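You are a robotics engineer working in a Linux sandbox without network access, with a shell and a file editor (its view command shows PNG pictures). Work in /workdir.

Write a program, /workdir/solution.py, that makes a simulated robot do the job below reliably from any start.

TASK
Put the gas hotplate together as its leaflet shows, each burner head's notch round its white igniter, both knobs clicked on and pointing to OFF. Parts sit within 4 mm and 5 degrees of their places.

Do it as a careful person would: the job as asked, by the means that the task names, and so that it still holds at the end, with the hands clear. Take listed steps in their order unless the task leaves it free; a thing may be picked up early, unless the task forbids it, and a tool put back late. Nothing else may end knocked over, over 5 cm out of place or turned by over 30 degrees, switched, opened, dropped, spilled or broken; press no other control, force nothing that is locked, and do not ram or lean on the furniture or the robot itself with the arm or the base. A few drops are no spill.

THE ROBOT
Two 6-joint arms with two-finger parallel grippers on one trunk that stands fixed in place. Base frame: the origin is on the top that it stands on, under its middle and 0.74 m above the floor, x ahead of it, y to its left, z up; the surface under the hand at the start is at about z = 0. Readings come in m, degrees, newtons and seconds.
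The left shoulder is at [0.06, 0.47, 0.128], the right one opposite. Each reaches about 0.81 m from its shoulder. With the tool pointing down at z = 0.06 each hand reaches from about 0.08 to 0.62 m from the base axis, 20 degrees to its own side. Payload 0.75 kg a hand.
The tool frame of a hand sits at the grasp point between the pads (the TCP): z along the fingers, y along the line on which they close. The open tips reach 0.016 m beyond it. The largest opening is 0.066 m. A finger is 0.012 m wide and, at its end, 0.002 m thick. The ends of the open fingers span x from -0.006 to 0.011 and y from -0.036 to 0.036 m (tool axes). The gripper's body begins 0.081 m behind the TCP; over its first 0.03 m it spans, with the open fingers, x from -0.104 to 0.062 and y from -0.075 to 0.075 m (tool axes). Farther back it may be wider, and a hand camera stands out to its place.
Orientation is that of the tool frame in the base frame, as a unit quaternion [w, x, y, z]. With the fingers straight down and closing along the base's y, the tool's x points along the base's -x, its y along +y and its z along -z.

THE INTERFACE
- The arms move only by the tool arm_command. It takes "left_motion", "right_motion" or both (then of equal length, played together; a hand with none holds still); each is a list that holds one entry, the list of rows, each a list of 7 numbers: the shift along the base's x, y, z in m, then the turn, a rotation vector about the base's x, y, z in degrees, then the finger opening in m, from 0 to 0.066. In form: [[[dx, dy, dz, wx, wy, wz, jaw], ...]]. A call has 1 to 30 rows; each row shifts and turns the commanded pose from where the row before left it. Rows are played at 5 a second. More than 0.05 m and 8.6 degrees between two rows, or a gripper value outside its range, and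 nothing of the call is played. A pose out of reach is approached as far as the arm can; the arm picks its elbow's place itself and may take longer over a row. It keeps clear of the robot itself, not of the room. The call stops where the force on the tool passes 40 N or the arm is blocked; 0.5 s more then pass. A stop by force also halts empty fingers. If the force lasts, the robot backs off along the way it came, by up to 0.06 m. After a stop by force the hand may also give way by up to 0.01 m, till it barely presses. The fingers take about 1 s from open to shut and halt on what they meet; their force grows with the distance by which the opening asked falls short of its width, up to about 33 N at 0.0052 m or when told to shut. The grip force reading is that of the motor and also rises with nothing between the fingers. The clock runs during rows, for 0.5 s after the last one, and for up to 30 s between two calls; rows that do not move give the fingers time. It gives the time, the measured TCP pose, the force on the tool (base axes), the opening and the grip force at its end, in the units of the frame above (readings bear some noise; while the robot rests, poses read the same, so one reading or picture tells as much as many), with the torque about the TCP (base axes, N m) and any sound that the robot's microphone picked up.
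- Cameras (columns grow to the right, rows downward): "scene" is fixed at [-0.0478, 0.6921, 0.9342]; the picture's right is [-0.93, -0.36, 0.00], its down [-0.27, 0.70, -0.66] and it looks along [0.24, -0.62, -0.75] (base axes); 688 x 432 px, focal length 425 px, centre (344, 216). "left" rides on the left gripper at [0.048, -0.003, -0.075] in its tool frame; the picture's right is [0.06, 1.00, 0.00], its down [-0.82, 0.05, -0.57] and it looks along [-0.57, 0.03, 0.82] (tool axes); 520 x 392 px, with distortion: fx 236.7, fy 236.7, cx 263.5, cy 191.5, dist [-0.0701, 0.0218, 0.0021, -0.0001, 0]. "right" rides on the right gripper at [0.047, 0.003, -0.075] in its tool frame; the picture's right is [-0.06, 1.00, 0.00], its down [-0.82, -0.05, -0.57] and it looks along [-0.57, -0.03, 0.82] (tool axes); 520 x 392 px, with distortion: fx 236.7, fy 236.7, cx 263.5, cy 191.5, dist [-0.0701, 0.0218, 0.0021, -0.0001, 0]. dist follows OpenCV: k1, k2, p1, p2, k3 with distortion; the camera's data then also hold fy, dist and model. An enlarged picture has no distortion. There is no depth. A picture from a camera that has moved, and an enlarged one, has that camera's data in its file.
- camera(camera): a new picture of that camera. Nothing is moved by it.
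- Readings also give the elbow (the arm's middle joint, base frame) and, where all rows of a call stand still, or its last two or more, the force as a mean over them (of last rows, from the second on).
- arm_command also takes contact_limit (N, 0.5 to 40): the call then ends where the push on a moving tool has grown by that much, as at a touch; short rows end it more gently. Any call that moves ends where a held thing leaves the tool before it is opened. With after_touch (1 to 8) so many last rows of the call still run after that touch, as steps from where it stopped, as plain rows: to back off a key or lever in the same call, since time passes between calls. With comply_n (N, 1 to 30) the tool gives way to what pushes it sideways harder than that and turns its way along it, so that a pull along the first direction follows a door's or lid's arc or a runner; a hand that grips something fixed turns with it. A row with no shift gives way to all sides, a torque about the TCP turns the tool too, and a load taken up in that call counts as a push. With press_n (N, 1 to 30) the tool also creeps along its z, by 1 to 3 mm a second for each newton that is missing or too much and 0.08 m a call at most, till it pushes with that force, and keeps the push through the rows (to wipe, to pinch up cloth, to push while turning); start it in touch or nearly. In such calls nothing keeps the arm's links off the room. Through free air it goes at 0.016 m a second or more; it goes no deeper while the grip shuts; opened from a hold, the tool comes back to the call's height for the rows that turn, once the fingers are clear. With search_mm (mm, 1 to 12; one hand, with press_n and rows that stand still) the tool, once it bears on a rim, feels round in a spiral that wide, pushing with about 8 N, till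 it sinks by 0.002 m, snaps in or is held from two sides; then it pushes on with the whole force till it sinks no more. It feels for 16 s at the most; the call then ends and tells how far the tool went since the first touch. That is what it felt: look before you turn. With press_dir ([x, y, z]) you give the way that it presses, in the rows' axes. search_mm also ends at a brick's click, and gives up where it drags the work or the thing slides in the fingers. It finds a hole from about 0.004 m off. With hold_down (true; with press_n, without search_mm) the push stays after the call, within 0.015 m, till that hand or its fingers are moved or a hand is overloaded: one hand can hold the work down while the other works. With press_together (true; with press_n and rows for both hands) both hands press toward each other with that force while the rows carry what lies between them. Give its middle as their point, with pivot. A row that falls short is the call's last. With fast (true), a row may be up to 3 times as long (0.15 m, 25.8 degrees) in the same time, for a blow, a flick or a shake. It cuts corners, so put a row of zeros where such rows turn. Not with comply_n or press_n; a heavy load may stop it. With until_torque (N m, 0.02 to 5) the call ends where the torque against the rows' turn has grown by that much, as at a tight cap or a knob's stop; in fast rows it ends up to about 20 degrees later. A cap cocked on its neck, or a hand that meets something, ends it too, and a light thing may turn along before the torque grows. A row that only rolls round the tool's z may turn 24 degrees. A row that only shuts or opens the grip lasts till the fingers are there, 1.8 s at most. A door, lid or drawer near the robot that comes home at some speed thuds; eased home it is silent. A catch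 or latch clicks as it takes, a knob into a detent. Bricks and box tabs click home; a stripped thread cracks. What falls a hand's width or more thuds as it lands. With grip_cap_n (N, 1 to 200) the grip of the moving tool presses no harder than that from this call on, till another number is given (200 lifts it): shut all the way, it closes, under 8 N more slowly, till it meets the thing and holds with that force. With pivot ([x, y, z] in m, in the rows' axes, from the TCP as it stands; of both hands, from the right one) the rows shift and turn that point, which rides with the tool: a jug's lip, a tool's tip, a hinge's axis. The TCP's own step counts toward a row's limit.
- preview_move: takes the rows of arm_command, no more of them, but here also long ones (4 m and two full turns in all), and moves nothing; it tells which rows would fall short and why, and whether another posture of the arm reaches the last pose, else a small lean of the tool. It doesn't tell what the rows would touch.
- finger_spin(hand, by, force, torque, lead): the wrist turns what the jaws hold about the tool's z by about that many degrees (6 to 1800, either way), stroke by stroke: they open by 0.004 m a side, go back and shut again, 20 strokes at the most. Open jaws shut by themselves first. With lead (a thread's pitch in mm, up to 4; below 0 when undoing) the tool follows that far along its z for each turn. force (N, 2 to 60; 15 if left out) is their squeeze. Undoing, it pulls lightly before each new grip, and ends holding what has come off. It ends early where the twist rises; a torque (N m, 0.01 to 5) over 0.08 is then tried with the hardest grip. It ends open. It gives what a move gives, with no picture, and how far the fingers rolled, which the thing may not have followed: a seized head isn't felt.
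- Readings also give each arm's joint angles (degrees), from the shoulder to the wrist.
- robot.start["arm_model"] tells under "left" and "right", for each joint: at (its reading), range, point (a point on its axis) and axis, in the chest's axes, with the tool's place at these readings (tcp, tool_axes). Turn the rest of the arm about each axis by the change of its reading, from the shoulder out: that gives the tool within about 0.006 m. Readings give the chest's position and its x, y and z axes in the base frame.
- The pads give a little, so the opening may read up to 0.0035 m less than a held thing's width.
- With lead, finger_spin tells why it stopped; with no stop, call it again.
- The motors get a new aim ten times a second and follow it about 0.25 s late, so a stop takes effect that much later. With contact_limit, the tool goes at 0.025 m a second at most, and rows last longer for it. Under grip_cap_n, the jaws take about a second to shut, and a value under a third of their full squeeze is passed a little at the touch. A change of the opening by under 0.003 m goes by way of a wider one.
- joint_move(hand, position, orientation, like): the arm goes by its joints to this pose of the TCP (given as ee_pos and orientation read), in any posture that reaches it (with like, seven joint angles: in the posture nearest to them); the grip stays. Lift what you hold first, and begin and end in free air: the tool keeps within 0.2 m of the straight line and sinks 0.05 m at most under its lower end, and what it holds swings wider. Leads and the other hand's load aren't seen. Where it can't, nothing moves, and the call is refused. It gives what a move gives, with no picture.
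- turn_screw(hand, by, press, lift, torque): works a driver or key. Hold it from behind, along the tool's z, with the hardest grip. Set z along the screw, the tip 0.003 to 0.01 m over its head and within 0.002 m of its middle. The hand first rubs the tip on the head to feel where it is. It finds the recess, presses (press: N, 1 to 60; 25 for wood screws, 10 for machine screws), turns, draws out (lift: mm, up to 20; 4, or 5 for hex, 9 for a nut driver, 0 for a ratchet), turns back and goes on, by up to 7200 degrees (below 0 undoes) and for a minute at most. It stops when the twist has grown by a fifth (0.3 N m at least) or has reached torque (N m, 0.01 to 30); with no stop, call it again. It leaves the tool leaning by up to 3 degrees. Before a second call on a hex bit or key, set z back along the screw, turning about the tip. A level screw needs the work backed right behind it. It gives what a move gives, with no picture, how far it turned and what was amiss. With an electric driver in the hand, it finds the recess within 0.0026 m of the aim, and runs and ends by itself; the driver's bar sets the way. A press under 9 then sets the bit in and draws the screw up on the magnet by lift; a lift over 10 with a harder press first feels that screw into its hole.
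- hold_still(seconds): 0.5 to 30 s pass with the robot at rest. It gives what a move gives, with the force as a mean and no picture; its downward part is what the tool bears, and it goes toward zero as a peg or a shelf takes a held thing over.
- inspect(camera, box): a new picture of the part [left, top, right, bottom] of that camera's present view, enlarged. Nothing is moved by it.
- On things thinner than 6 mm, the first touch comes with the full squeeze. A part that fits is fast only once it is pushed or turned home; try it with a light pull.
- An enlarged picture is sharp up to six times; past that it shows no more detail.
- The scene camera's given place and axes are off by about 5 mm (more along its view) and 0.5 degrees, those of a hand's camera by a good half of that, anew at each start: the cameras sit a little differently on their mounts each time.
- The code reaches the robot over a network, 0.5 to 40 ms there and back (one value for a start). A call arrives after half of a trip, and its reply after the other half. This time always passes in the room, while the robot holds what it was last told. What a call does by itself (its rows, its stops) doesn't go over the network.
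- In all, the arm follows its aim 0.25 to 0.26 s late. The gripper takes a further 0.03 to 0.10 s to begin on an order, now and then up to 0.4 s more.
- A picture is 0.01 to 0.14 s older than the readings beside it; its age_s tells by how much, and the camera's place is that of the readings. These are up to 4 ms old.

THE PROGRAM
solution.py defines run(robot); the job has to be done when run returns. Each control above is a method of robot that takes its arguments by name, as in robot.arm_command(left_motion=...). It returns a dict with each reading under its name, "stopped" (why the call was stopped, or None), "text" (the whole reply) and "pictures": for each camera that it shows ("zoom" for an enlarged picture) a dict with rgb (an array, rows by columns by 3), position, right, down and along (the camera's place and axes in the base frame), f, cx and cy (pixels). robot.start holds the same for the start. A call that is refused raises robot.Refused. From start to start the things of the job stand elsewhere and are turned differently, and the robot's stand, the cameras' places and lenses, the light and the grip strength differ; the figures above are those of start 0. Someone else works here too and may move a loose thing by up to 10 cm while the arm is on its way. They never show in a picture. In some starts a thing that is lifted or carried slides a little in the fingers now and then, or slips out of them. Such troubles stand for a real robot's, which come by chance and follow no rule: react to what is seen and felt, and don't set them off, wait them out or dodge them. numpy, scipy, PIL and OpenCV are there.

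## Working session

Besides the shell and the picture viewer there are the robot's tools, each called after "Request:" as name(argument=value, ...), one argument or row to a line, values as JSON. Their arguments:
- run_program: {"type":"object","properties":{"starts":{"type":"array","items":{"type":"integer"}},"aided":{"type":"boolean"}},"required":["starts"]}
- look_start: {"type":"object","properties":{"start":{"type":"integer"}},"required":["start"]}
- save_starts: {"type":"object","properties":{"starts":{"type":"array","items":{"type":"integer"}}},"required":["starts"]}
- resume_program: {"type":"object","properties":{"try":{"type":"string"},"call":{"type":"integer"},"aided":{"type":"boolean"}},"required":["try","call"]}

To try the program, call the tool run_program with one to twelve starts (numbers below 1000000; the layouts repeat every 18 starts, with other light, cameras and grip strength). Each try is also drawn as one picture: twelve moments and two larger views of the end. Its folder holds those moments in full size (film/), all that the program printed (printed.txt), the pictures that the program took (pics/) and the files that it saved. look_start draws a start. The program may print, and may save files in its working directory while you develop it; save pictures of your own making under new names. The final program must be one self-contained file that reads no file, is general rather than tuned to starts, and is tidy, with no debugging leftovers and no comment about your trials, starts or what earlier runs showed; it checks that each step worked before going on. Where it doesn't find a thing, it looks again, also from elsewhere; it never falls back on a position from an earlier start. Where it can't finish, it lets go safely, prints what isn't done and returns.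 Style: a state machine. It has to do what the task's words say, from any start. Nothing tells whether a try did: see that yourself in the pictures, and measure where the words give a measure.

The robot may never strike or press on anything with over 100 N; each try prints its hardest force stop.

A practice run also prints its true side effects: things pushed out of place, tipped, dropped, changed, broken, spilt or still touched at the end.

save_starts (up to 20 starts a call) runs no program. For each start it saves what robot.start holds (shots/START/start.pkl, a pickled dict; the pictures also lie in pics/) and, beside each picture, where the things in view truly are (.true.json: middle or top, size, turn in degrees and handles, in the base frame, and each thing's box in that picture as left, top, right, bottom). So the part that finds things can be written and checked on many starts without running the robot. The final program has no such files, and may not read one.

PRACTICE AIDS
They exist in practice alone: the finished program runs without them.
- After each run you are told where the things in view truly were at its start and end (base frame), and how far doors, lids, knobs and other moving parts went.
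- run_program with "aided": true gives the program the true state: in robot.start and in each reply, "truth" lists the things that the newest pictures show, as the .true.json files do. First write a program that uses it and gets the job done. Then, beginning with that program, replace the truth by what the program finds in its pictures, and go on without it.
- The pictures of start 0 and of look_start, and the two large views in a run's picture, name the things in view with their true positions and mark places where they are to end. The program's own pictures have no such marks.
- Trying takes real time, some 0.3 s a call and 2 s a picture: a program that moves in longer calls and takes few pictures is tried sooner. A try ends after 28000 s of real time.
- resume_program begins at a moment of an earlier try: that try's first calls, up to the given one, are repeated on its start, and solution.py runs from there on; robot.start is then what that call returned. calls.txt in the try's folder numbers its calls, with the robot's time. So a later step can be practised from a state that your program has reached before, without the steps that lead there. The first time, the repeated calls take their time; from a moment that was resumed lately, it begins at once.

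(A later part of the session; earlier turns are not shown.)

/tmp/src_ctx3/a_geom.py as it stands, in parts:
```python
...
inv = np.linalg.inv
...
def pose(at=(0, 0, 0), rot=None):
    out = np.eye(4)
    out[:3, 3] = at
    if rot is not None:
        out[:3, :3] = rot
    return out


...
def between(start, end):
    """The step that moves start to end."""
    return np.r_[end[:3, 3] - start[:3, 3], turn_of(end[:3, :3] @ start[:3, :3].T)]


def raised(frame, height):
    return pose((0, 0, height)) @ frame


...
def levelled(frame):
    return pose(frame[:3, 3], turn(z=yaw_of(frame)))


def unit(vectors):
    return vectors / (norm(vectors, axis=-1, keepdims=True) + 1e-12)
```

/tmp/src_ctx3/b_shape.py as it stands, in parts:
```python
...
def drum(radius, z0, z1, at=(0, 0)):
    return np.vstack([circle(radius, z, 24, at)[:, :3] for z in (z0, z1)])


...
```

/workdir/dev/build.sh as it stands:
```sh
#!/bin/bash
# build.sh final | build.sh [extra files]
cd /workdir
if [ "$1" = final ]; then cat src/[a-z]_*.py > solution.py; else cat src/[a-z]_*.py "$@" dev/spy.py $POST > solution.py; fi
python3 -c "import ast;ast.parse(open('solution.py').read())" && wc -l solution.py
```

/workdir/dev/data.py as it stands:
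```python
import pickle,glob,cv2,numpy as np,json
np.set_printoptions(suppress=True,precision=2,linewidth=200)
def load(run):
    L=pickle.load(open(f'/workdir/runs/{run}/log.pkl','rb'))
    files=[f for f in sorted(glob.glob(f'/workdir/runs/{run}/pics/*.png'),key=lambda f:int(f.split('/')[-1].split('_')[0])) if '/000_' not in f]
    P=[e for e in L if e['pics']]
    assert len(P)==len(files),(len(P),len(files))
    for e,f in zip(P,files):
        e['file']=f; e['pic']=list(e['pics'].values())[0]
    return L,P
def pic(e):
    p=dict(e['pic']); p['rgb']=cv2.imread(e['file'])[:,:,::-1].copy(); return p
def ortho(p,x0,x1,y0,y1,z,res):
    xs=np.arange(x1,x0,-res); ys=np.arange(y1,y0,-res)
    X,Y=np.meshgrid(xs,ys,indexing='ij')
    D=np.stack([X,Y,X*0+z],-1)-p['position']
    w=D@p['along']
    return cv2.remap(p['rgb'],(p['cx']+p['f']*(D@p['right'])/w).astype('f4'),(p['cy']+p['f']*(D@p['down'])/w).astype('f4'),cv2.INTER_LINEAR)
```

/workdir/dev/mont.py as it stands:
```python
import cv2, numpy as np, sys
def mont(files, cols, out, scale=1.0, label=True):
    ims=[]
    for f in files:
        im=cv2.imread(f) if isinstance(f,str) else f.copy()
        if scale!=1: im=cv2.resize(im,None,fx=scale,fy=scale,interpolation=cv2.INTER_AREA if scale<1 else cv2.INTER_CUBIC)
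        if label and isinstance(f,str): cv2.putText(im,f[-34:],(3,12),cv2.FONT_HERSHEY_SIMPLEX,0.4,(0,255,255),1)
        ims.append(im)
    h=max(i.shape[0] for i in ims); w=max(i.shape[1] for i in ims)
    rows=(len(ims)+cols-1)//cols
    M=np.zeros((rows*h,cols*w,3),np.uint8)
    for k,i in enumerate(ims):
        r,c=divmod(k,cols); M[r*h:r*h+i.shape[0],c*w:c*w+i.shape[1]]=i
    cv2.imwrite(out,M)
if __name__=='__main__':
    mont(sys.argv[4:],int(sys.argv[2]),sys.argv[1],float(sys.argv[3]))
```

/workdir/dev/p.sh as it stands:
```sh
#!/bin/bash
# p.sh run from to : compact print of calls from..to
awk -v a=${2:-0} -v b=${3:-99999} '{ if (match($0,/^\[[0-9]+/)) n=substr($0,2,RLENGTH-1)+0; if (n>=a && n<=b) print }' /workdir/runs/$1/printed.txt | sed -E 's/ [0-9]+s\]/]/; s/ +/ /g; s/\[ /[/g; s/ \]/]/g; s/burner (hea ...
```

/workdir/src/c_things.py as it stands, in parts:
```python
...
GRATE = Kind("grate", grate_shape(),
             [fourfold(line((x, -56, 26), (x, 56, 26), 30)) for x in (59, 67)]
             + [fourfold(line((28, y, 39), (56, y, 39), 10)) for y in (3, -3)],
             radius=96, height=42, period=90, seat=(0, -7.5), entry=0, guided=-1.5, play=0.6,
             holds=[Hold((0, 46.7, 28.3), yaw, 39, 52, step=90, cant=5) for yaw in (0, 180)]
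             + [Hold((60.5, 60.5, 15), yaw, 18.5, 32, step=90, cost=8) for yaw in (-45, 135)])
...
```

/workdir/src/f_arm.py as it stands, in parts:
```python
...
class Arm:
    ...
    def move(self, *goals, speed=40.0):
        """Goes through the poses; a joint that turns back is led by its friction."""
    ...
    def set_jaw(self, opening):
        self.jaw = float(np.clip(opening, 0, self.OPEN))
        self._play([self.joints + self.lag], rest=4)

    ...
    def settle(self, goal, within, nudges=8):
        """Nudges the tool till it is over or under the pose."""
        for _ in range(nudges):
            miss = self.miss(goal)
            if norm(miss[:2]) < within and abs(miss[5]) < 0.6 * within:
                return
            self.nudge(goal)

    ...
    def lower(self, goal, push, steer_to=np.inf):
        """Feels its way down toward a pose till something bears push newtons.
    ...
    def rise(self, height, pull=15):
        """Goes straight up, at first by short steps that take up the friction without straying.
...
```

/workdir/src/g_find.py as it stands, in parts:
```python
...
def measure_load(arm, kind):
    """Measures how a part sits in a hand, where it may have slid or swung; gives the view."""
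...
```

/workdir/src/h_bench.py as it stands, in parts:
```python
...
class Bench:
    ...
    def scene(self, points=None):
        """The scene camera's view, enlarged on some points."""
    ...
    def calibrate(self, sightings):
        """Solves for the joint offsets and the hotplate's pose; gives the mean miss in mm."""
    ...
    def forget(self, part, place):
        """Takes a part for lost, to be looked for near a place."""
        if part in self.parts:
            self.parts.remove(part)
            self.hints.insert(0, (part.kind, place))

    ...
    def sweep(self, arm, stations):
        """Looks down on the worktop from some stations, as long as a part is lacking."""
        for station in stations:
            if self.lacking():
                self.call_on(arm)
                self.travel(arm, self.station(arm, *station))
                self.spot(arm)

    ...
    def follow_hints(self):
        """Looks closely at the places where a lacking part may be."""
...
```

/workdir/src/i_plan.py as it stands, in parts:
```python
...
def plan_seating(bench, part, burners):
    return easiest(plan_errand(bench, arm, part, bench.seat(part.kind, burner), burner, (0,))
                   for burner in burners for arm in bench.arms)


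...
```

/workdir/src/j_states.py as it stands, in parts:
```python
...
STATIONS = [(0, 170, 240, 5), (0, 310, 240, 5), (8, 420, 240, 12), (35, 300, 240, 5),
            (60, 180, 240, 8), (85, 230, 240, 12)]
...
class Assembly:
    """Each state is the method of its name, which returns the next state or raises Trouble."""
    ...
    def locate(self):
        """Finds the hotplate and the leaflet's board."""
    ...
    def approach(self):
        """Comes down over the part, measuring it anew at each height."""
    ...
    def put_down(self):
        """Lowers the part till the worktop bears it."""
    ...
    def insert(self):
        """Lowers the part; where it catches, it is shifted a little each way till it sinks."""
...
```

```bash
cd /workdir; W=200 dev/p.sh 018_start39 730 800 | cut -c1-190; W=200 dev/p.sh 018_start39 880 1545 | grep -E 'APPROACH|grip vs|load' | cut -c1-170 | head -40
```

```text
[730] plate moved False sup 0.77 1065 [-0.18 0.03 0.22 -0.05 -0.39 0.05]
[730] APPROACH grate right burner -1 from [83. -308. -1.] to [373. -154. 56.] cost 3.30 lean 5 yaws -85 -91
[734] meas grate sup 0.81 369 at [82. -306.7 -0.6] yaw 5.3 tilt 0.5 d [-0.9 1.8 -0.1 0.3 0.2 0.2] | T [2.1 3.2 -0.6] yaw -0.7 tilt 0
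[739] meas grate sup 0.79 324 at [81.8 -307. -0.1] yaw 5.3 tilt 0.5 d [-0.2 -0.3 0.6 0.2 0.5 -0.] | T [2. 2.9 -0.1] yaw -0.7 tilt 0
[745] meas grate sup 0.79 292 at [81.7 -307.4 0.] yaw 5.3 tilt 0.5 d [-0.1 -0.4 0.1 0.1 0.4 0.] | T [1.9 2.5 0.] yaw -0.7 tilt 0
[745] GRASP
[757] lower 19.5/2 16.4/3 14.9/3 13.3/3 12.0/3 9.8/3 8.1/3 6.5/3 4.6/3 2.8/3 1.1/3 -0.3/2 stray 0.96
[764] rise 0.0/9 1.8/-8 5.7/-8 10.8/-9 19.6/-9 25.3/-9 stray 1.37
[765] load grate True sup 0.3 0.78 27 at [83.8 -293.9 30.9] d [1.4 13.7 5.6 21.3 -3.6 2.1] | T [1.7 3.4 0.4] yaw -2.5 tilt 22
GRASP: the grate does not sit right in the hand
[765] RECOVER
[766] SET_ASIDE
[769] rise 0.0/-9 3.2/-9 7.1/-9 11.8/-9 stray 1.04
[769] CARRY
[771] PUT_DOWN
[772] load grate True sup 0.37 0.87 27 at [83.7 -286.4 84.5] d [0.6 6.9 7. 19.4 -0.8 0.1] | T [2.4 2.7 0.2] yaw -8.0 tilt 41
[789] lower 60.5/1 59.0/1 57.6/1 54.7/-1 53.0/-0 50.1/-1 48.9/-1 47.4/-1 45.8/0 43.7/0 42.4/1 41.3/5 stray 2.47
[789] miss [-1.53 -24.11 -44.56 -41.28 4.34 -2.29] gap 36.0
[789] RELEASE
[795] rise 0.0/-0 5.4/-4 10.6/-4 20.4/-4 29.9/-4 stray 1.13
[795] VERIFY
[797] meas grate sup 0.85 380 at [80.7 -305.1 -0.6] yaw 4.6 tilt 0.5 d [-1. 2.3 -0.7 0.4 0.3 -0.6] | T [1.8 3.7 -0.6] yaw -0.4 tilt 0
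[797] off target [-1. 2.3 -0.7 0.4 0.3 -0.6] seated 0
[797] CHOOSE
[798] plate moved False sup 0.78 1781 [0.44 -1. -1.49 -0.22 -0.4 0.05]
[798] APPROACH grate right burner -1 from [444. -373. -2.] to [373. -154. 56.] cost 3.47 lean 5 yaws -157 89
[800] meas grate sup 0.88 349 at [443.3 -372.1 -1.3] yaw 22.8 tilt 0.4 d [-0.3 0.8 1. -0.1 -0. 0.] | T [0.3 -3. -1.3] yaw -0.2 tilt 0
[880] APPROACH grate right burner 1 from [81. -305. -1.] to [375. 22. 56.] cost 4.39 lean 5 yaws -85 179
[915] load grate True sup 0.46 0.77 27 at [80.7 -292.7 26.7] d [-2. 14. 2. 21.5 3.6 -1.7] | T [1.8 1.5 -0.8] yaw 0.2 tilt 22
[922] load grate True sup 0.51 0.72 153 at [78.4 -285.8 75.8] d [-1. 5.9 3.5 14. 1.7 0.7] | T [2.4 2.2 -0.2] yaw 1.8 tilt 36
[946] APPROACH grate right burner 1 from [80. -297. -1.] to [375. 22. 56.] cost 4.42 lean 5 yaws -86 -1
[980] load grate True sup 0.41 0.76 11 at [81.3 -285.4 29.5] d [0.9 11.6 4.7 18.1 -3.9 2.] | T [1. 3. -0.6] yaw -2.1 tilt 19
[987] load grate True sup 0.82 0.82 1 at [82.3 -282.1 75.7] d [0.4 2.5 2. 6.4 -0.5 0.2] | T [1.8 2. -0.3] yaw -3.7 tilt 25
[1024] APPROACH grate right burner 1 from [82. -300. -0.] to [375. 22. 56.] cost 5.88 lean 5 yaws -86 179
[1057] load grate True sup 0.43 0.77 27 at [82.2 -287.7 27.2] d [-1.7 12.7 2. 20.6 3.2 -1.] | T [1.4 1.9 -0.2] yaw 0.1 tilt 21
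[1064] load grate True sup 0.77 0.77 1 at [82.3 -286. 74.4] d [-0.6 2.3 1.9 5.2 1.5 -0.] | T [1.9 1.9 -0.8] yaw 0.9 tilt 26
[1101] APPROACH grate right burner 1 from [82. -303. -1.] to [375. 22. 56.] cost 5.92 lean 5 yaws -86 -1
[1134] load grate True sup 0.39 0.78 34 at [83.9 -288.1 32.1] d [1.6 12.9 5.7 20.5 -4.1 1.9] | T [1.7 3.4 -0.4] yaw -2.5 tilt 21
[1142] load grate True sup 0.58 0.89 2 at [84.4 -283.8 81.3] d [0.5 3.6 3.4 10. -0.6 -0.1] | T [2. 2.2 0.1] yaw -5.6 tilt 32
[1180] APPROACH grate right burner 0 from [84. -303. -0.] to [138. -30. 0.] cost 5.68 lean 5 yaws -85 179
[1214] load grate True sup 0.39 0.74 27 at [85.6 -290.5 32.1] d [1.3 13. 5.9 21.9 -3.9 1.9] | T [2.4 2.6 -0.4] yaw -2.5 tilt 21
[1221] load grate True sup 0.49 0.87 3 at [86. -285. 82.3] d [0.4 4.5 3.7 11.9 -0.7 -0.6] | T [2.5 2. -0.5] yaw -5.6 tilt 35
[1248] APPROACH grate right burner 0 from [87. -301. -1.] to [138. 0. 0.] cost 5.68 lean 5 yaws -88 179
[1282] load grate True sup 0.41 0.78 27 at [86.3 -289.2 26.5] d [-1.7 12.6 2.3 20.5 2.6 -0.8] | T [2.3 2.4 -0.8] yaw 0.9 tilt 21
[1289] load grate True sup 0.78 0.78 1 at [86.3 -287. 73.1] d [-0.5 1.8 1.4 4.5 1. 0.1] | T [1.5 2.1 -0.9] yaw 1.0 tilt 25
[1313] APPROACH grate right burner 0 from [88. -297. -1.] to [126. -130. 0.] cost 5.86 lean 5 yaws -90 179
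[1347] load grate True sup 0.45 0.78 11 at [90.2 -285.3 30.1] d [2.3 10.7 4.8 16.1 -5. 2.] | T [1.5 2.9 0.2] yaw -2.0 tilt 17
[1354] load grate True sup 0.75 0.75 1 at [88.9 -284.3 71.1] d [-0. -0.1 -0. -0.1 0. 0.] | T [2.3 2.6 0.1] yaw -2.4 tilt 17
[1383] APPROACH grate right burner 0 from [89. -295. -1.] to [138. 0. 0.] cost 5.88 lean 5 yaws -90 179
[1414] load grate True sup 0.52 0.78 8 at [90.9 -287.5 28.7] d [2.1 8.5 3.4 11.6 -4.2 1.8] | T [1.5 2.2 0.2] yaw -0.8 tilt 12
[1421] load grate True sup 0.8 0.8 1 at [89.3 -293.6 44.9] d [0.3 0.6 0.4 1.1 -0.3 -0.1] | T [2.1 2.1 -0.1] yaw -0.7 tilt 1
[1443] APPROACH grate right burner 0 from [91. -295. -0.] to [126. 130. 0.] cost 5.92 lean 5 yaws -89 179
[1479] load grate True sup 0.56 0.8 3 at [91.2 -287.7 25.9] d [-0.7 7.3 1.6 11.1 2. -1.3] | T [1.9 2.1 -0.5] yaw -0.6 tilt 12
[1487] load grate True sup 0.86 0.86 1 at [89.6 -293.1 45.6] d [-0.7 1.7 0.9 2.2 1.4 -0.7] | T [2.2 2. -0.4] yaw -0.3 tilt 3
[1504] APPROACH grate right burner 0 from [91. -294. -0.] to [138. -30. 0.] cost 6.21 lean 5 yaws -93 179
[1537] load grate True sup 0.81 0.81 1 at [91.3 -293.2 24.4] d [-0.7 0.5 0.2 0.1 0.3 -0.] | T [2.4 1.7 -0.6] yaw -0.9 tilt 1
[1537] grip vs plan [-0.8 -0.3 -0.8 -0.3 -0.2 0.] gap 39.6
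[1541] load grate True sup 0.77 0.77 1 at [138. -30.6 64.7] d [0.4 0.7 -0.4 0.3 -0. 0.5] | T [5. 1.6 -0.3] yaw -0.2 tilt 1
```

```bash
cd /workdir; W=200 dev/p.sh 018_start48 655 690 | cut -c1-190; cat dev/show.py
```

```text
[662] lower 8.0/-1 6.4/1 4.6/1 3.0/2 2.5/2 2.0/6 stray 0.92
[662] miss [-0.43 0.03 1.98 -0.29 -0.3 -0.09] gap 43.4
[662] RELEASE
[669] rise 0.0/0 3.1/-2 7.3/-3 13.7/-3 24.5/-3 33.2/-2 stray 1.69
[669] VERIFY
[671] bearings True sup 0.88 952 [-0. -0.3 0.19 0.15 0.08 -0.07]
[672] meas cap sup 0.94 140 at [369.7 75.6 74.3] yaw -14.0 tilt 3.6 d [0.5 -0.5 -2.5 -3.5 -0.3 -0.] | T [-1.3 2.1 -2.2] yaw 0.0 tilt 0
[672] off target [0.5 -0.5 -2.5 -3.5 -0.3 -0.] seated 0
[672] CHOOSE
[673] plate moved False sup 0.82 1453 [-0.42 -0.33 0.64 -0.18 -0.27 -0.01]
[673] APPROACH cap left burner 1 from [370. 76. 74.] to [369. 76. 77.] cost 4.29 lean 0 yaws 121 121
[675] meas cap sup 0.92 141 at [370.2 75.4 73.3] yaw -14.0 tilt 3.6 d [0.4 -0.2 -1. 0.1 -0.8 -0.] | T [-1. 1.8 -3.2] yaw 0.0 tilt 0
[679] meas cap sup 0.87 143 at [370.2 74.8 73.7] yaw -14.0 tilt 5.1 d [-0. -0.5 0.4 -1.7 0.9 0.] | T [-0.9 1.5 -2.8] yaw 0.0 tilt 0
[685] meas cap sup 0.88 146 at [370.3 77. 75.9] yaw -14.1 tilt 2.8 d [0.1 2.2 2.1 7.5 -1. -0.] | T [-0.9 2.7 -0.6] yaw 0.0 tilt 0
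[685] GRASP
"""show.py run n n ... : pictures with what was fitted on them"""
from core import *
import sys
KN={k.name:k for k in LEAFLET_ORDER}
def notes(run): return pickle.load(open(f'/workdir/runs/{run}/notes.pkl','rb'))
def view_of(L,n,frame=None):
    e=L[n-1]; v=View(pic(e),e['frame'] if frame is None else frame)
    if 'tool' in e: v.hide(finger_shape(e['gap']).hulls,v.frame@inv(e['frame'])@e['tool'],1.)
    return v
def show(run,ns,scale=1):
    L,P=load(run); N=notes(run); ims=[]
    for n in ns:
        if 'file' not in L[n-1]: continue
        v=view_of(L,n); items=[]
        for m in N:
            if m.get('view')!=n: continue
            C=v.frame@inv(m['frame'])
            if m['what']=='measure': items.append((KN[m['kind']].shape,C@m['out']))
            if m['what']=='bearings':
                items.append((joined(PLATE,[(KN[k].shape,inv(m['plate'])@F) for k,F in m['parts']]),C@m['out']))
                if len(items)==1: v.hidden=np.unpackbits(m['hidden'])[:v.hidden.size].reshape(v.hidden.shape)
        im=draw(v,items,scale); cv2.putText(im,f'{run} {n}',(4,14),0,.45,(0,255,255)); ims.append(im)
    return ims
if __name__=='__main__':
    ims=[]; run=None
    for a in sys.argv[1:]:
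        if 'start' in a: run=a
        else: ims+=show(run,range(int(a.split('-')[0]),int(a.split('-')[-1])+1))
    mont(ims,min(len(ims),3 if len(ims)<7 else 4),'/workdir/pics/m1.png')
```

```bash
cd /workdir/dev; python3 show.py 018_start48 672 675 685 018_start39 734 765 772
```

```text
(no output)
```

View /workdir/pics/m1.png

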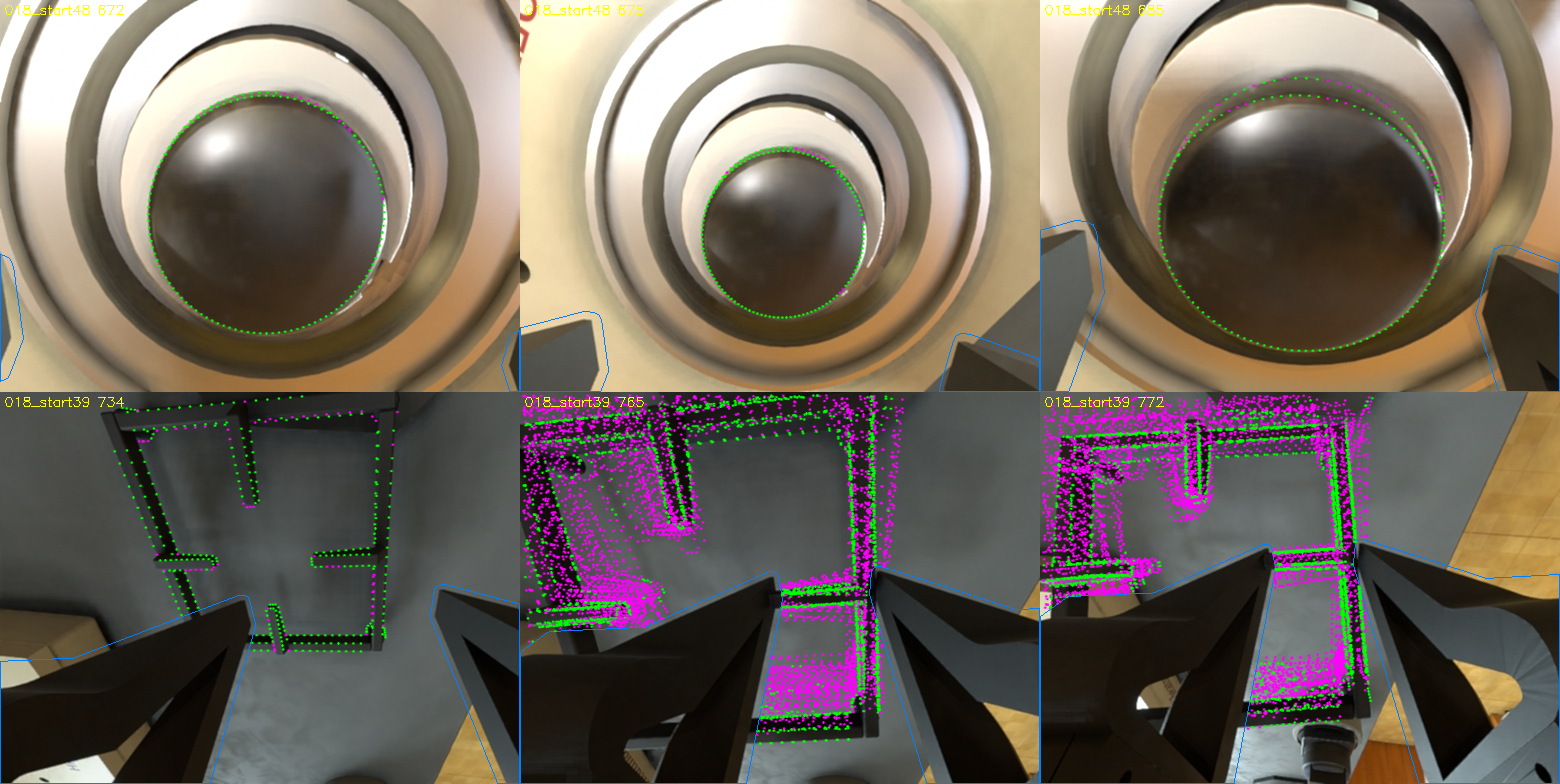

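```bash
cd /workdir/dev; grep -h "ADD grate" ../runs/018_start39/printed.txt ../runs/017_start8/printed.txt | cut -c1-100; cat > /tmp/v.py <<'EOF'
import sys; sys.path.insert(0,'/workdir/dev')
from core import *
ims=[]
for run,ns in (('018_start39',(734,765,797,730)),('017_start8',(789,))):
    L,P=load(run)
    for n in ns:
        im=pic(L[n-1])['rgb'].astype(np.float32)
        ims.append(np.ascontiguousarray((255*(im/255)**0.45).astype(np.uint8)))
L,P=load('018_start39')
for e in L[60:99]:
    if e.get('side')=='right' and e['args'].get('box')==[0,0,520,392]:
        im=pic(e)['rgb'].astype(np.float32); ims.append(np.ascontiguousarray((255*(im/255)**0.45).astype(np.uint8)))
ims=[cv2.resize(i,(520,392)) for i in ims]
mont(ims[:5]+ims[-4:],3,'/workdir/pics/m1.png')
EOF
python3 /tmp/v.py
```

```text
[86 146s]   ADD grate [ 443.6 -373.    -2.3] tilt 0 | truth off [ 0.6 -3.9 -2.3] yaw -0.2 tilt 0
[98 166s]   ADD grate [  82.9 -308.5   -0.6] tilt 0 | truth off [ 2.9  1.5 -0.6] yaw -0.9 tilt 0
[84 146s]   ADD grate [ 527.4 -293.4   -4.3] tilt 0 | truth off [-6.6  2.7 -4.3] yaw 0.6 tilt 0
[96 168s]   ADD grate [  86.  -280.    -0.6] tilt 0 | truth off [-7.1  2.1 -0.6] yaw -0.2 tilt 0
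[802 1043s]   ADD grate [  22.9 -196.4    0. ] tilt 0 | truth off [-8.1  2.6  0. ] yaw 0.3 tilt 0
[847 1098s]   ADD grate [  27.4 -199.7    0.6] tilt 0 | truth off [-7.6  3.3  0.6] yaw 0.0 tilt 0
```

View /workdir/pics/m1.png

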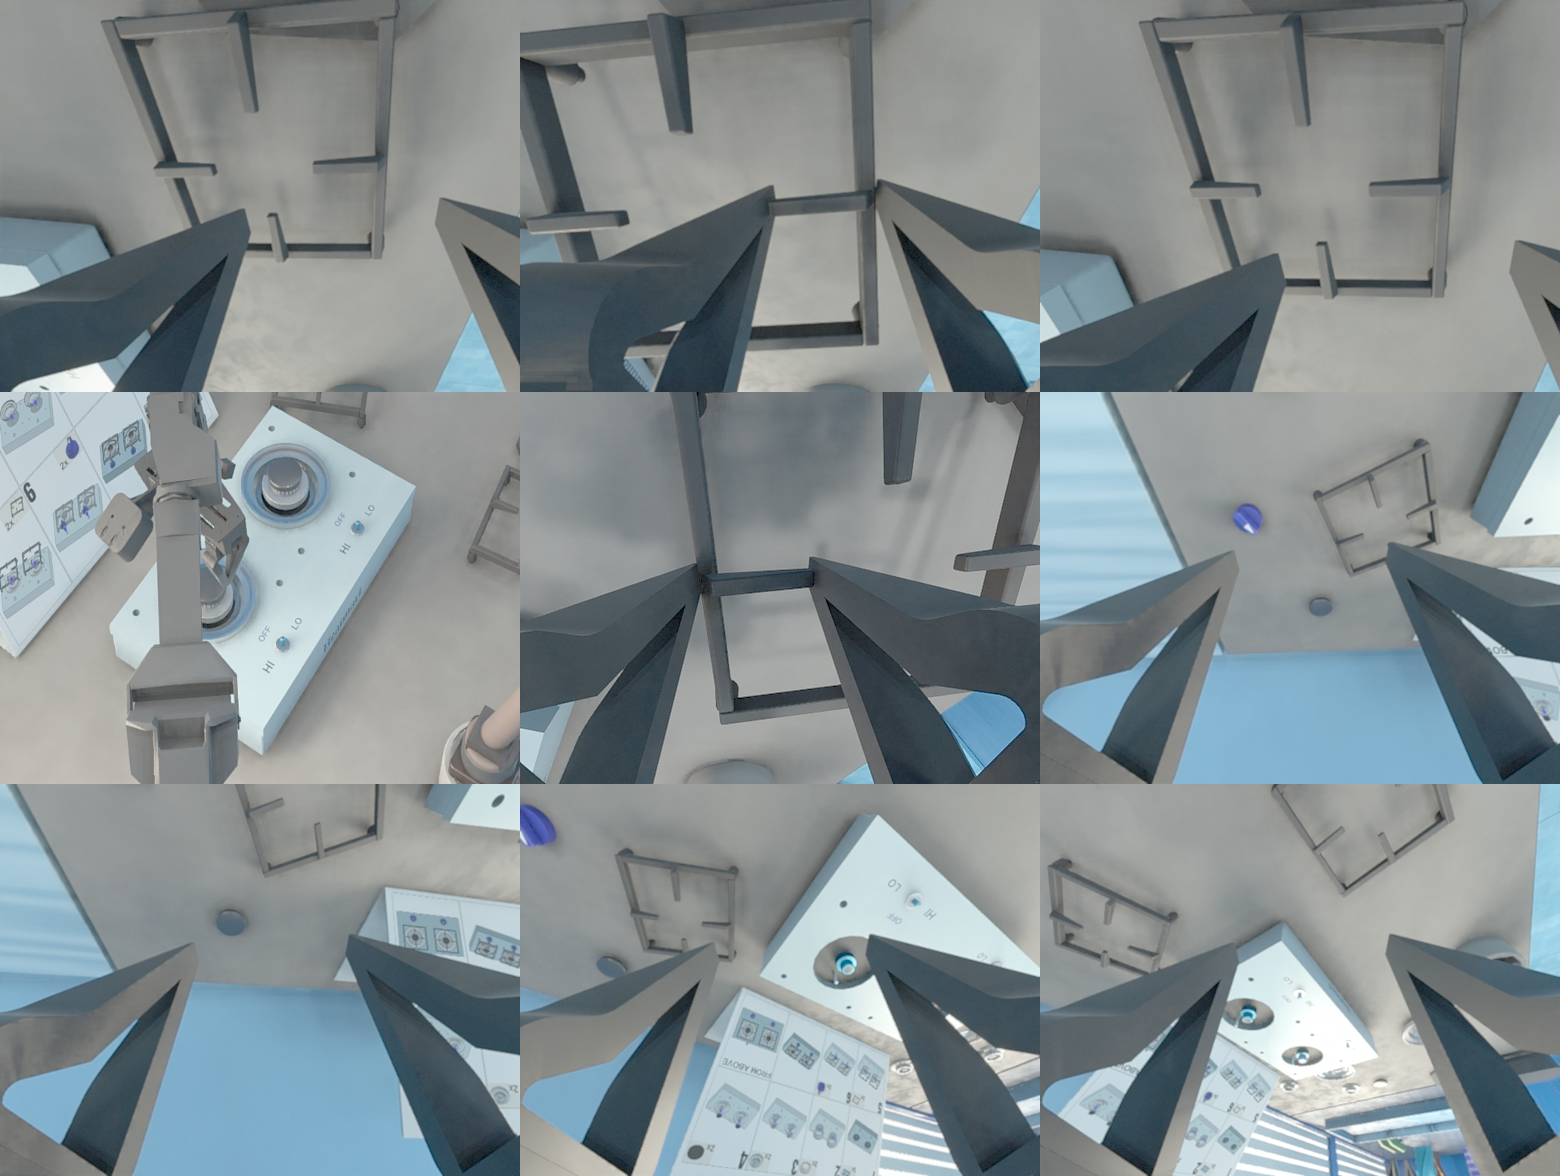

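```bash
cd /workdir; cat > dev/x_foot.py <<'EOF'
def run(robot):
    A=Assembly(robot); b=A.bench; A.locate(); A.calibrate()
    b.lacking=lambda: [GRATE] if sum(p.kind is GRATE for p in b.parts)<2 else []
    arm=b.arms[1]; b.sweep(arm,STATIONS)
    for trial in range(2):
        part=min((p for p in b.parts if p.kind is GRATE),key=lambda p:p.frame[0,3])
        e=plan_seating(b,part,[-1]); e.burner=0; e.target=levelled(part.frame); A.errand=e
        try:
            A.approach()
            goal=part.frame@e.tool; arm.settle(goal,.6); arm.lower(goal,4,0); arm.set_jaw(43); arm.set_jaw(0); arm.grip=inv(arm.tool)@part.frame
            if trial:
                arm.rise(3); out=unit((part.frame[:3,3]-arm.shoulder)*(1,1,0)); t=arm.tool
                arm.move(pose(28*out)@arm.tool,speed=8); print('## drawn',between(t,arm.tool).round(1),arm.force)
                e.target=pose(28*out)@e.target
            t=arm.tool
            for h in (0,3,6,9,12,16,20,25,30,40):
                if h: arm.move(raised(t,h))
                measure_load(arm,GRATE); b.scene(drum(130,0,100,(70,-380)))
                print('##',trial,h,between(t,arm.tool).round(1),between(inv(e.tool),arm.grip).round(1),arm.gap,arm.force)
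            A.put_down()
        except Trouble as x: print('##',x)
        arm.grip=None; arm.set_jaw(52); arm.rise(40)
        b.forget(part,part.frame[:3,3]); b.follow_hints()
EOF
dev/build.sh dev/x_foot.py; W=200 dev/p.sh 018_start37 415 452 | cut -c1-190;  W=200 dev/p.sh 018_start37 452 680 | grep -E 'APPROACH|lower|GRASP' | cut -c1-220; W=200 dev/p.sh 018_start49 850 925 | cut -c1-190 | grep -v ' meas'
```

```text
2202 solution.py
[420] meas head sup 0.9 297 at [196.1 448. -1.1] yaw -90.8 tilt 0.1 d [0.3 0.3 0.2 0. 0.1 0.] | T [3.1 1. -1.1] yaw 0.2 tilt 0
[420] GRASP
[449] REPLY {'left hand out of reach, approached as far as the arm can': "row 1 (row 1: the arm would meet the robot's body; short by 0.003 m and 1.0 degrees)"}
[449] lower 14.5/3 14.0/3 13.9/3 13.7/2 13.6/2 13.5/2 13.5/2 13.4/2 13.3/2 13.2/2 13.2/2 13.1/2 13.0/1 13.0/1 12.9/1 12.9/1 12.8/1 12.8/1 12.8/1 12.7/1 12.7/2 12.6/1 12.5/1 12.5/1 12.4/2 12.
GRASP: left hand out of reach, approached as far as the arm can
[449] RECOVER
[460] APPROACH head left burner 0 from [195. 448. -2.] to [138. -10. 0.] cost 8.30 lean 0 yaws 164 90
[477] GRASP
[597] lower 14.8/3 14.5/3 14.3/3 14.0/3 13.9/2 13.8/2 13.8/2 13.6/2 13.5/2 13.4/2 13.3/2 13.2/2 13.2/2 13.1/2 13.1/2 13.0/1 13.0/1 13.1/1 13.1/1 13.0/1 13.0/1 13.0/1 13.0/1 12.9/1 12.9/1 12.9/1 12.8/1
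GRASP: the fingers do not get round the head
[607] APPROACH head left burner 0 from [195. 448. -2.] to [138. -10. 0.] cost 4.73 lean 10 yaws 179 165
[623] GRASP
[631] lower 14.9/3 12.5/3 11.3/2 9.7/3 7.4/3 6.2/3 4.5/3 2.3/3 0.2/3 stray 1.33
[669] lower 29.3/-0 29.2/0 27.9/1 27.4/1 26.5/1 25.6/1 24.6/1 23.4/1 21.6/2 19.7/4 18.5/4 17.9/4 16.0/4 14.6/4 13.2/4 11.3/5 10.8/7 10.3/9 stray 1.45
[679] APPROACH head right burner -1 from [140. -9. -1.] to [369. -102. 62.] cost 2.31 lean 0 yaws -104 -0
[853] rise 0.0/-2 3.4/-2 8.2/-1 20.0/-1 27.7/-2 30.4/-2 stray 1.11
[853] VERIFY
[855] bearings True sup 0.81 1106 [0.33 0.65 0.01 0.05 0.15 0.12]
[856] off target [-0.6 -1.1 0.5 -0.3 -0.1 0.] seated -1
[856] CHOOSE
[857] plate moved False sup 0.81 1794 [0.28 -0.62 -0.71 0.01 -0.05 0.03]
[857] APPROACH grate right burner 0 from [231. -368. -2.] to [138. 50. 0.] cost 5.65 lean 5 yaws 170 180
[870] GRASP
[886] lower 19.4/1 18.1/3 16.0/2 13.8/2 12.8/3 10.5/3 8.6/2 7.0/2 6.1/3 3.7/3 2.0/2 1.0/3 -0.5/2 stray 1.14
[893] rise 0.0/8 2.3/-7 5.8/-8 11.9/-8 22.3/-8 25.1/-8 stray 0.92
[894] load grate True sup 0.53 0.82 3 at [240.2 -366.5 27.7] d [8.9 0.3 4. 1.8 -15.4 -1.2] | T [-2.5 -1. -1.1] yaw -0.7 tilt 16
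GRASP: the grate does not sit right in the hand
[894] RECOVER
[895] SET_ASIDE
[898] rise 0.0/-7 1.9/-8 4.9/-7 10.7/-8 stray 0.81
[898] CARRY
[899] RECOVER
[905] rise 0.0/0 3.5/-3 6.9/-3 13.9/-3 25.2/-3 stray 0.62
[905] SURVEY
[908] ADD grate [263.6 -373.3 -0.8] tilt 0 | T [-2.3 -2.2 -0.8] yaw -0.6 tilt 0
[908] CHOOSE
[909] plate moved False sup 0.82 2072 [0.26 -0.64 -0.74 0.03 -0.01 0.02]
[909] APPROACH grate right burner 0 from [264. -373. -1.] to [138. 20. 0.] cost 5.71 lean 5 yaws 176 180
[921] GRASP
```

Request:
run_program(
  starts=[39],
  aided=true,
)

```text
start 39: the program ran to its end; ended at 273 s after 214 calls; force stops 0; side effects: none; picture: runs/019_start39/film.png
truly, at the start (base frame, m): drip pan middle [0.388, 0.223, 0.01], turned 125.0 degrees; burner head middle [0.411, 0.388, 0.01], turned -156.0 degrees; burner cap middle [0.309, 0.396, 0.008], turned -76.0 degrees; small grate middle [0.443, -0.369, 0.021], turned -67.0 degrees; drip pan middle [0.113, 0.158, 0.01], turned -72.0 degrees; burner head middle [0.572, 0.253, 0.01], turned 88.0 degrees; burner cap middle [0.611, -0.448, 0.008], turned -171.0 degrees; small grate middle [0.08, -0.31, 0.021], turned -84.0 degrees; red knob middle [0.283, -0.489, 0.014], turned 102.0 degrees; red knob middle [0.437, -0.548, 0.014], turned -55.0 degrees; gas hotplate middle [0.348, -0.065, 0.039], turned -90.0 degrees; hotplate leaflet middle [0.642, -0.032, 0.133], turned -92.0 degrees
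truly, at the end (base frame, m): drip pan middle [0.388, 0.223, 0.01], turned 125.0 degrees; burner head middle [0.411, 0.388, 0.01], turned -156.0 degrees; burner cap middle [0.309, 0.396, 0.008], turned -76.0 degrees; small grate middle [0.443, -0.369, 0.021], turned -67.0 degrees; drip pan middle [0.113, 0.158, 0.01], turned -72.0 degrees; burner head middle [0.572, 0.253, 0.01], turned 88.0 degrees; burner cap middle [0.611, -0.448, 0.008], turned -171.0 degrees; small grate middle [0.088, -0.262, 0.021], turned -83.0 degrees; red knob middle [0.283, -0.489, 0.014], turned 102.0 degrees; red knob middle [0.437, -0.548, 0.014], turned -55.0 degrees; linen tray middle [0.375, 0.82, 0.023], turned 0.0 degrees; gas hotplate middle [0.348, -0.065, 0.039], turned -90.0 degrees
                                                                                                                                                                                                                                                                                                                                                                                                                                                                                                                                                                                                                                                                                                                                                                                                                                                                                                                                                                                                                                                                                                                                                                                                                                                                                                                                                                                                                                                                                                                                                                                                                                                                            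                                                                                                                                                                                                                                                                                                                                                                                                                                                                                                                                                                                                                                                                                                                                                                                                                                                                                                                      .
```

```bash
cd /workdir; grep -E '^##|APPROACH' runs/019_start39/printed.txt | sed 's/ \+/ /g' | cut -c1-200; grep ' load ' runs/019_start39/printed.txt | head -10 | sed 's/ \+/ /g' | cut -c1-170; cd dev; cat > /tmp/v.py <<'EOF'
import sys; sys.path.insert(0,'/workdir/dev')
from core import *
L,P=load('019_start39'); ims=[]
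for e in L[100:]:
    if e['args'].get('camera')=='scene':
        im=pic(e)['rgb'].astype(np.float32); ims.append(np.ascontiguousarray((255*(im/255)**0.45).astype(np.uint8)[...,::-1]))
ims=[cv2.resize(i,(640,520)) for i in ims]
mont([ims[k] for k in (0,4,7,9)],2,'/workdir/pics/m1.png')
EOF
python3 /tmp/v.py
```

```text
[64 133s] APPROACH grate right burner 0 from [ 83. -308. -1.] to [ 83. -308. -1.] cost 1.95 lean 5 yaws -85 -85
## 0 0 [ 0.9 -0.4 -0. 0.1 0.1 -0. ] [-1.3 0.1 -1.3 0. -0.5 -0. ] 40.0 [0.43 0.99 3.45]
## 0 3 [ 0.8 -0.7 2.8 0.2 0.3 -0.2] [-1.2 -0.1 -1.7 0.7 -0.4 -0.1] 39.699999999999996 [-0.12 0.79 -8.27]
## 0 6 [-1.3 -0.4 5.8 -0. -0.1 0.2] [-2.3 -0.4 -2. 1.1 -1.8 -0.3] 39.699999999999996 [ 0.53 0.65 -8.36]
## 0 9 [-0.3 -0. 9.4 0.1 0.3 -0.1] [-4.7 -1. -2.8 2.2 -5.3 -0.7] 39.5 [-0.86 0.23 -9.2 ]
## 0 12 [ 0.4 -0.3 11.4 -0.1 0.1 -0.1] [-6.3 -1.4 -3.5 3. -7.9 -0.7] 39.699999999999996 [-0.59 0.53 -8.84]
## 0 16 [ 0.7 -0.2 16. 0.1 -0. -0.2] [ -8.9 -2. -4.6 4.1 -12.4 -0.6] 39.1 [ 0.04 0.41 -9.14]
## 0 20 [-0.2 -0.6 20. 0.1 -0.1 0.1] [-11.2 -2.5 -5.7 4.9 -16.5 -0.5] 39.0 [ 0.25 0.25 -9.59]
## 0 25 [ 0.3 0.8 25.2 0.1 -0.1 0.2] [-13.5 -2.9 -6.9 5.6 -21. -0.2] 38.9 [-0.3 0.03 -9.13]
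## 0 30 [ 0.1 -0.7 29.9 -0.3 -0.1 0. ] [-15.7 -3.4 -8.7 6.4 -26.7 0.2] 39.1 [-0.64 0.28 -9.69]
## 0 40 [-0.2 0.8 40.3 0.3 0. 0. ] [-18.6 -4.1 -11.4 7.6 -34. 1. ] 38.699999999999996 [-0.14 1.01 -9.2 ]
[134 196s] APPROACH grate right burner 0 from [ 85. -286. 0.] to [ 85. -286. 0.] cost 1.94 lean 5 yaws -83 -83
## drawn [ 2.5 27.6 -1.8 -0.4 -0.2 -0.3] [-0.38 -5.54 0.62]
## 1 0 [ 1.2 -0.5 0.1 0. 0.1 -0. ] [-0.7 -0.2 -0.7 0.7 -0.3 -0.3] 39.9 [-0.38 -5.54 0.62]
## 1 3 [ 0.1 1.1 5.7 0.4 0.2 -0. ] [-0.8 -0.2 -0.6 1. -0.5 -0.1] 39.9 [ 0.06 0.93 -7.45]
## 1 6 [-0.4 1.3 5.8 0.4 0. -0.2] [-0.8 -0.4 -0.5 1. -0.5 -0. ] 39.9 [-0.01 1.11 -6.17]
## 1 9 [ 0.6 -1.3 7.4 -0.5 -0.2 0.3] [-0.8 -0.3 -0.5 1.1 -0.5 -0.1] 39.9 [-0.38 -0.08 -7.71]
## 1 12 [ 0.4 -0.7 11.6 -0.1 -0.1 -0.1] [-0.8 -0.3 -0.5 1.1 -0.5 -0. ] 39.9 [ 0.01 0.56 -7.62]
## 1 16 [ 0.1 -0.4 16.3 -0. -0.1 -0.2] [-0.8 -0.3 -0.5 1.1 -0.5 -0.1] 39.9 [ 0.14 0.42 -7.75]
## 1 20 [-0.6 0.5 20.6 -0.1 0.3 0.3] [-0.8 -0.3 -0.5 1. -0.5 -0. ] 39.9 [-0.61 0.74 -7.88]
## 1 25 [-0.4 -0.2 24.6 0.1 -0.1 0.2] [-0.8 -0.3 -0.5 1.1 -0.5 -0. ] 39.9 [ 0.41 0.31 -7.89]
## 1 30 [-0. -0.7 30.3 0.2 -0.2 -0.1] [-0.8 -0.3 -0.5 1. -0.5 -0. ] 39.9 [-0.23 0.23 -7.72]
## 1 40 [-0.3 -0.2 39.7 -0. 0.2 -0.1] [-0.8 -0.3 -0.5 1.1 -0.5 -0.1] 39.9 [-0.77 0.13 -7.6 ]
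[92 170s] load grate True sup 0.81 0.81 1 at [ 82.3 -306.6 -0.3] d [-0.3 0.5 -0.1 0.3 0.1 -0.1] | truth off [ 1.4 3.2 -0.3] yaw -0.9 tilt 0
[95 171s] load grate True sup 0.78 0.78 1 at [ 82.3 -307. 2.8] d [ 0.2 -0.1 0.4 -0. -0.6 0.1] | truth off [ 1.2 3.8 -0.2] yaw 0.0 tilt 0
[98 172s] load grate True sup 0.8 0.8 1 at [ 80.6 -305.4 6.3] d [ 0.1 1.1 0.3 1.4 -0.3 0.4] | truth off [1.3 3. 0.3] yaw -0.2 tilt 2
[101 174s] load grate True sup 0.8 0.8 1 at [ 81.6 -302.8 10.6] d [ 0.3 2.4 0.9 3.5 -0.8 0.6] | truth off [ 1.1 3.3 -0.5] yaw -0.9 tilt 5
[104 175s] load grate True sup 0.79 0.79 1 at [ 82.8 -301.7 13.3] d [ 0.3 1.6 0.7 2.7 -0.5 0.3] | truth off [1. 3.5 0.1] yaw -0.8 tilt 8
[107 176s] load grate True sup 0.77 0.77 1 at [ 83.4 -298.8 19.3] d [ 0.2 2.6 1.2 4.5 -0.7 0.4] | truth off [ 1.4 3.6 -0.2] yaw -0.9 tilt 13
[110 178s] load grate True sup 0.77 0.77 1 at [ 82.7 -296.7 24.5] d [ 0.2 2.3 1.1 4.1 -0.4 0.3] | truth off [ 1.6 3.3 -0.4] yaw -1.6 tilt 17
[113 179s] load grate True sup 0.79 0.79 1 at [ 83.2 -292.8 30.9] d [ 0.1 2.3 1.3 4.5 -0.3 0.2] | truth off [2.1 3.6 0.5] yaw -2.6 tilt 21
[116 180s] load grate True sup 0.81 0.81 1 at [ 83.2 -292.4 37.3] d [ 0.1 2.3 1.7 5.8 -0.2 0.3] | truth off [2. 3.2 0. ] yaw -4.1 tilt 27
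[119 182s] load grate True sup 0.5 0.86 3 at [ 83.1 -287.7 50.5] d [ 0.3 2.9 2.8 7.4 -0.4 -0. ] | truth off [ 1.8 3.4 -0.3] yaw -6.2 tilt 34
```

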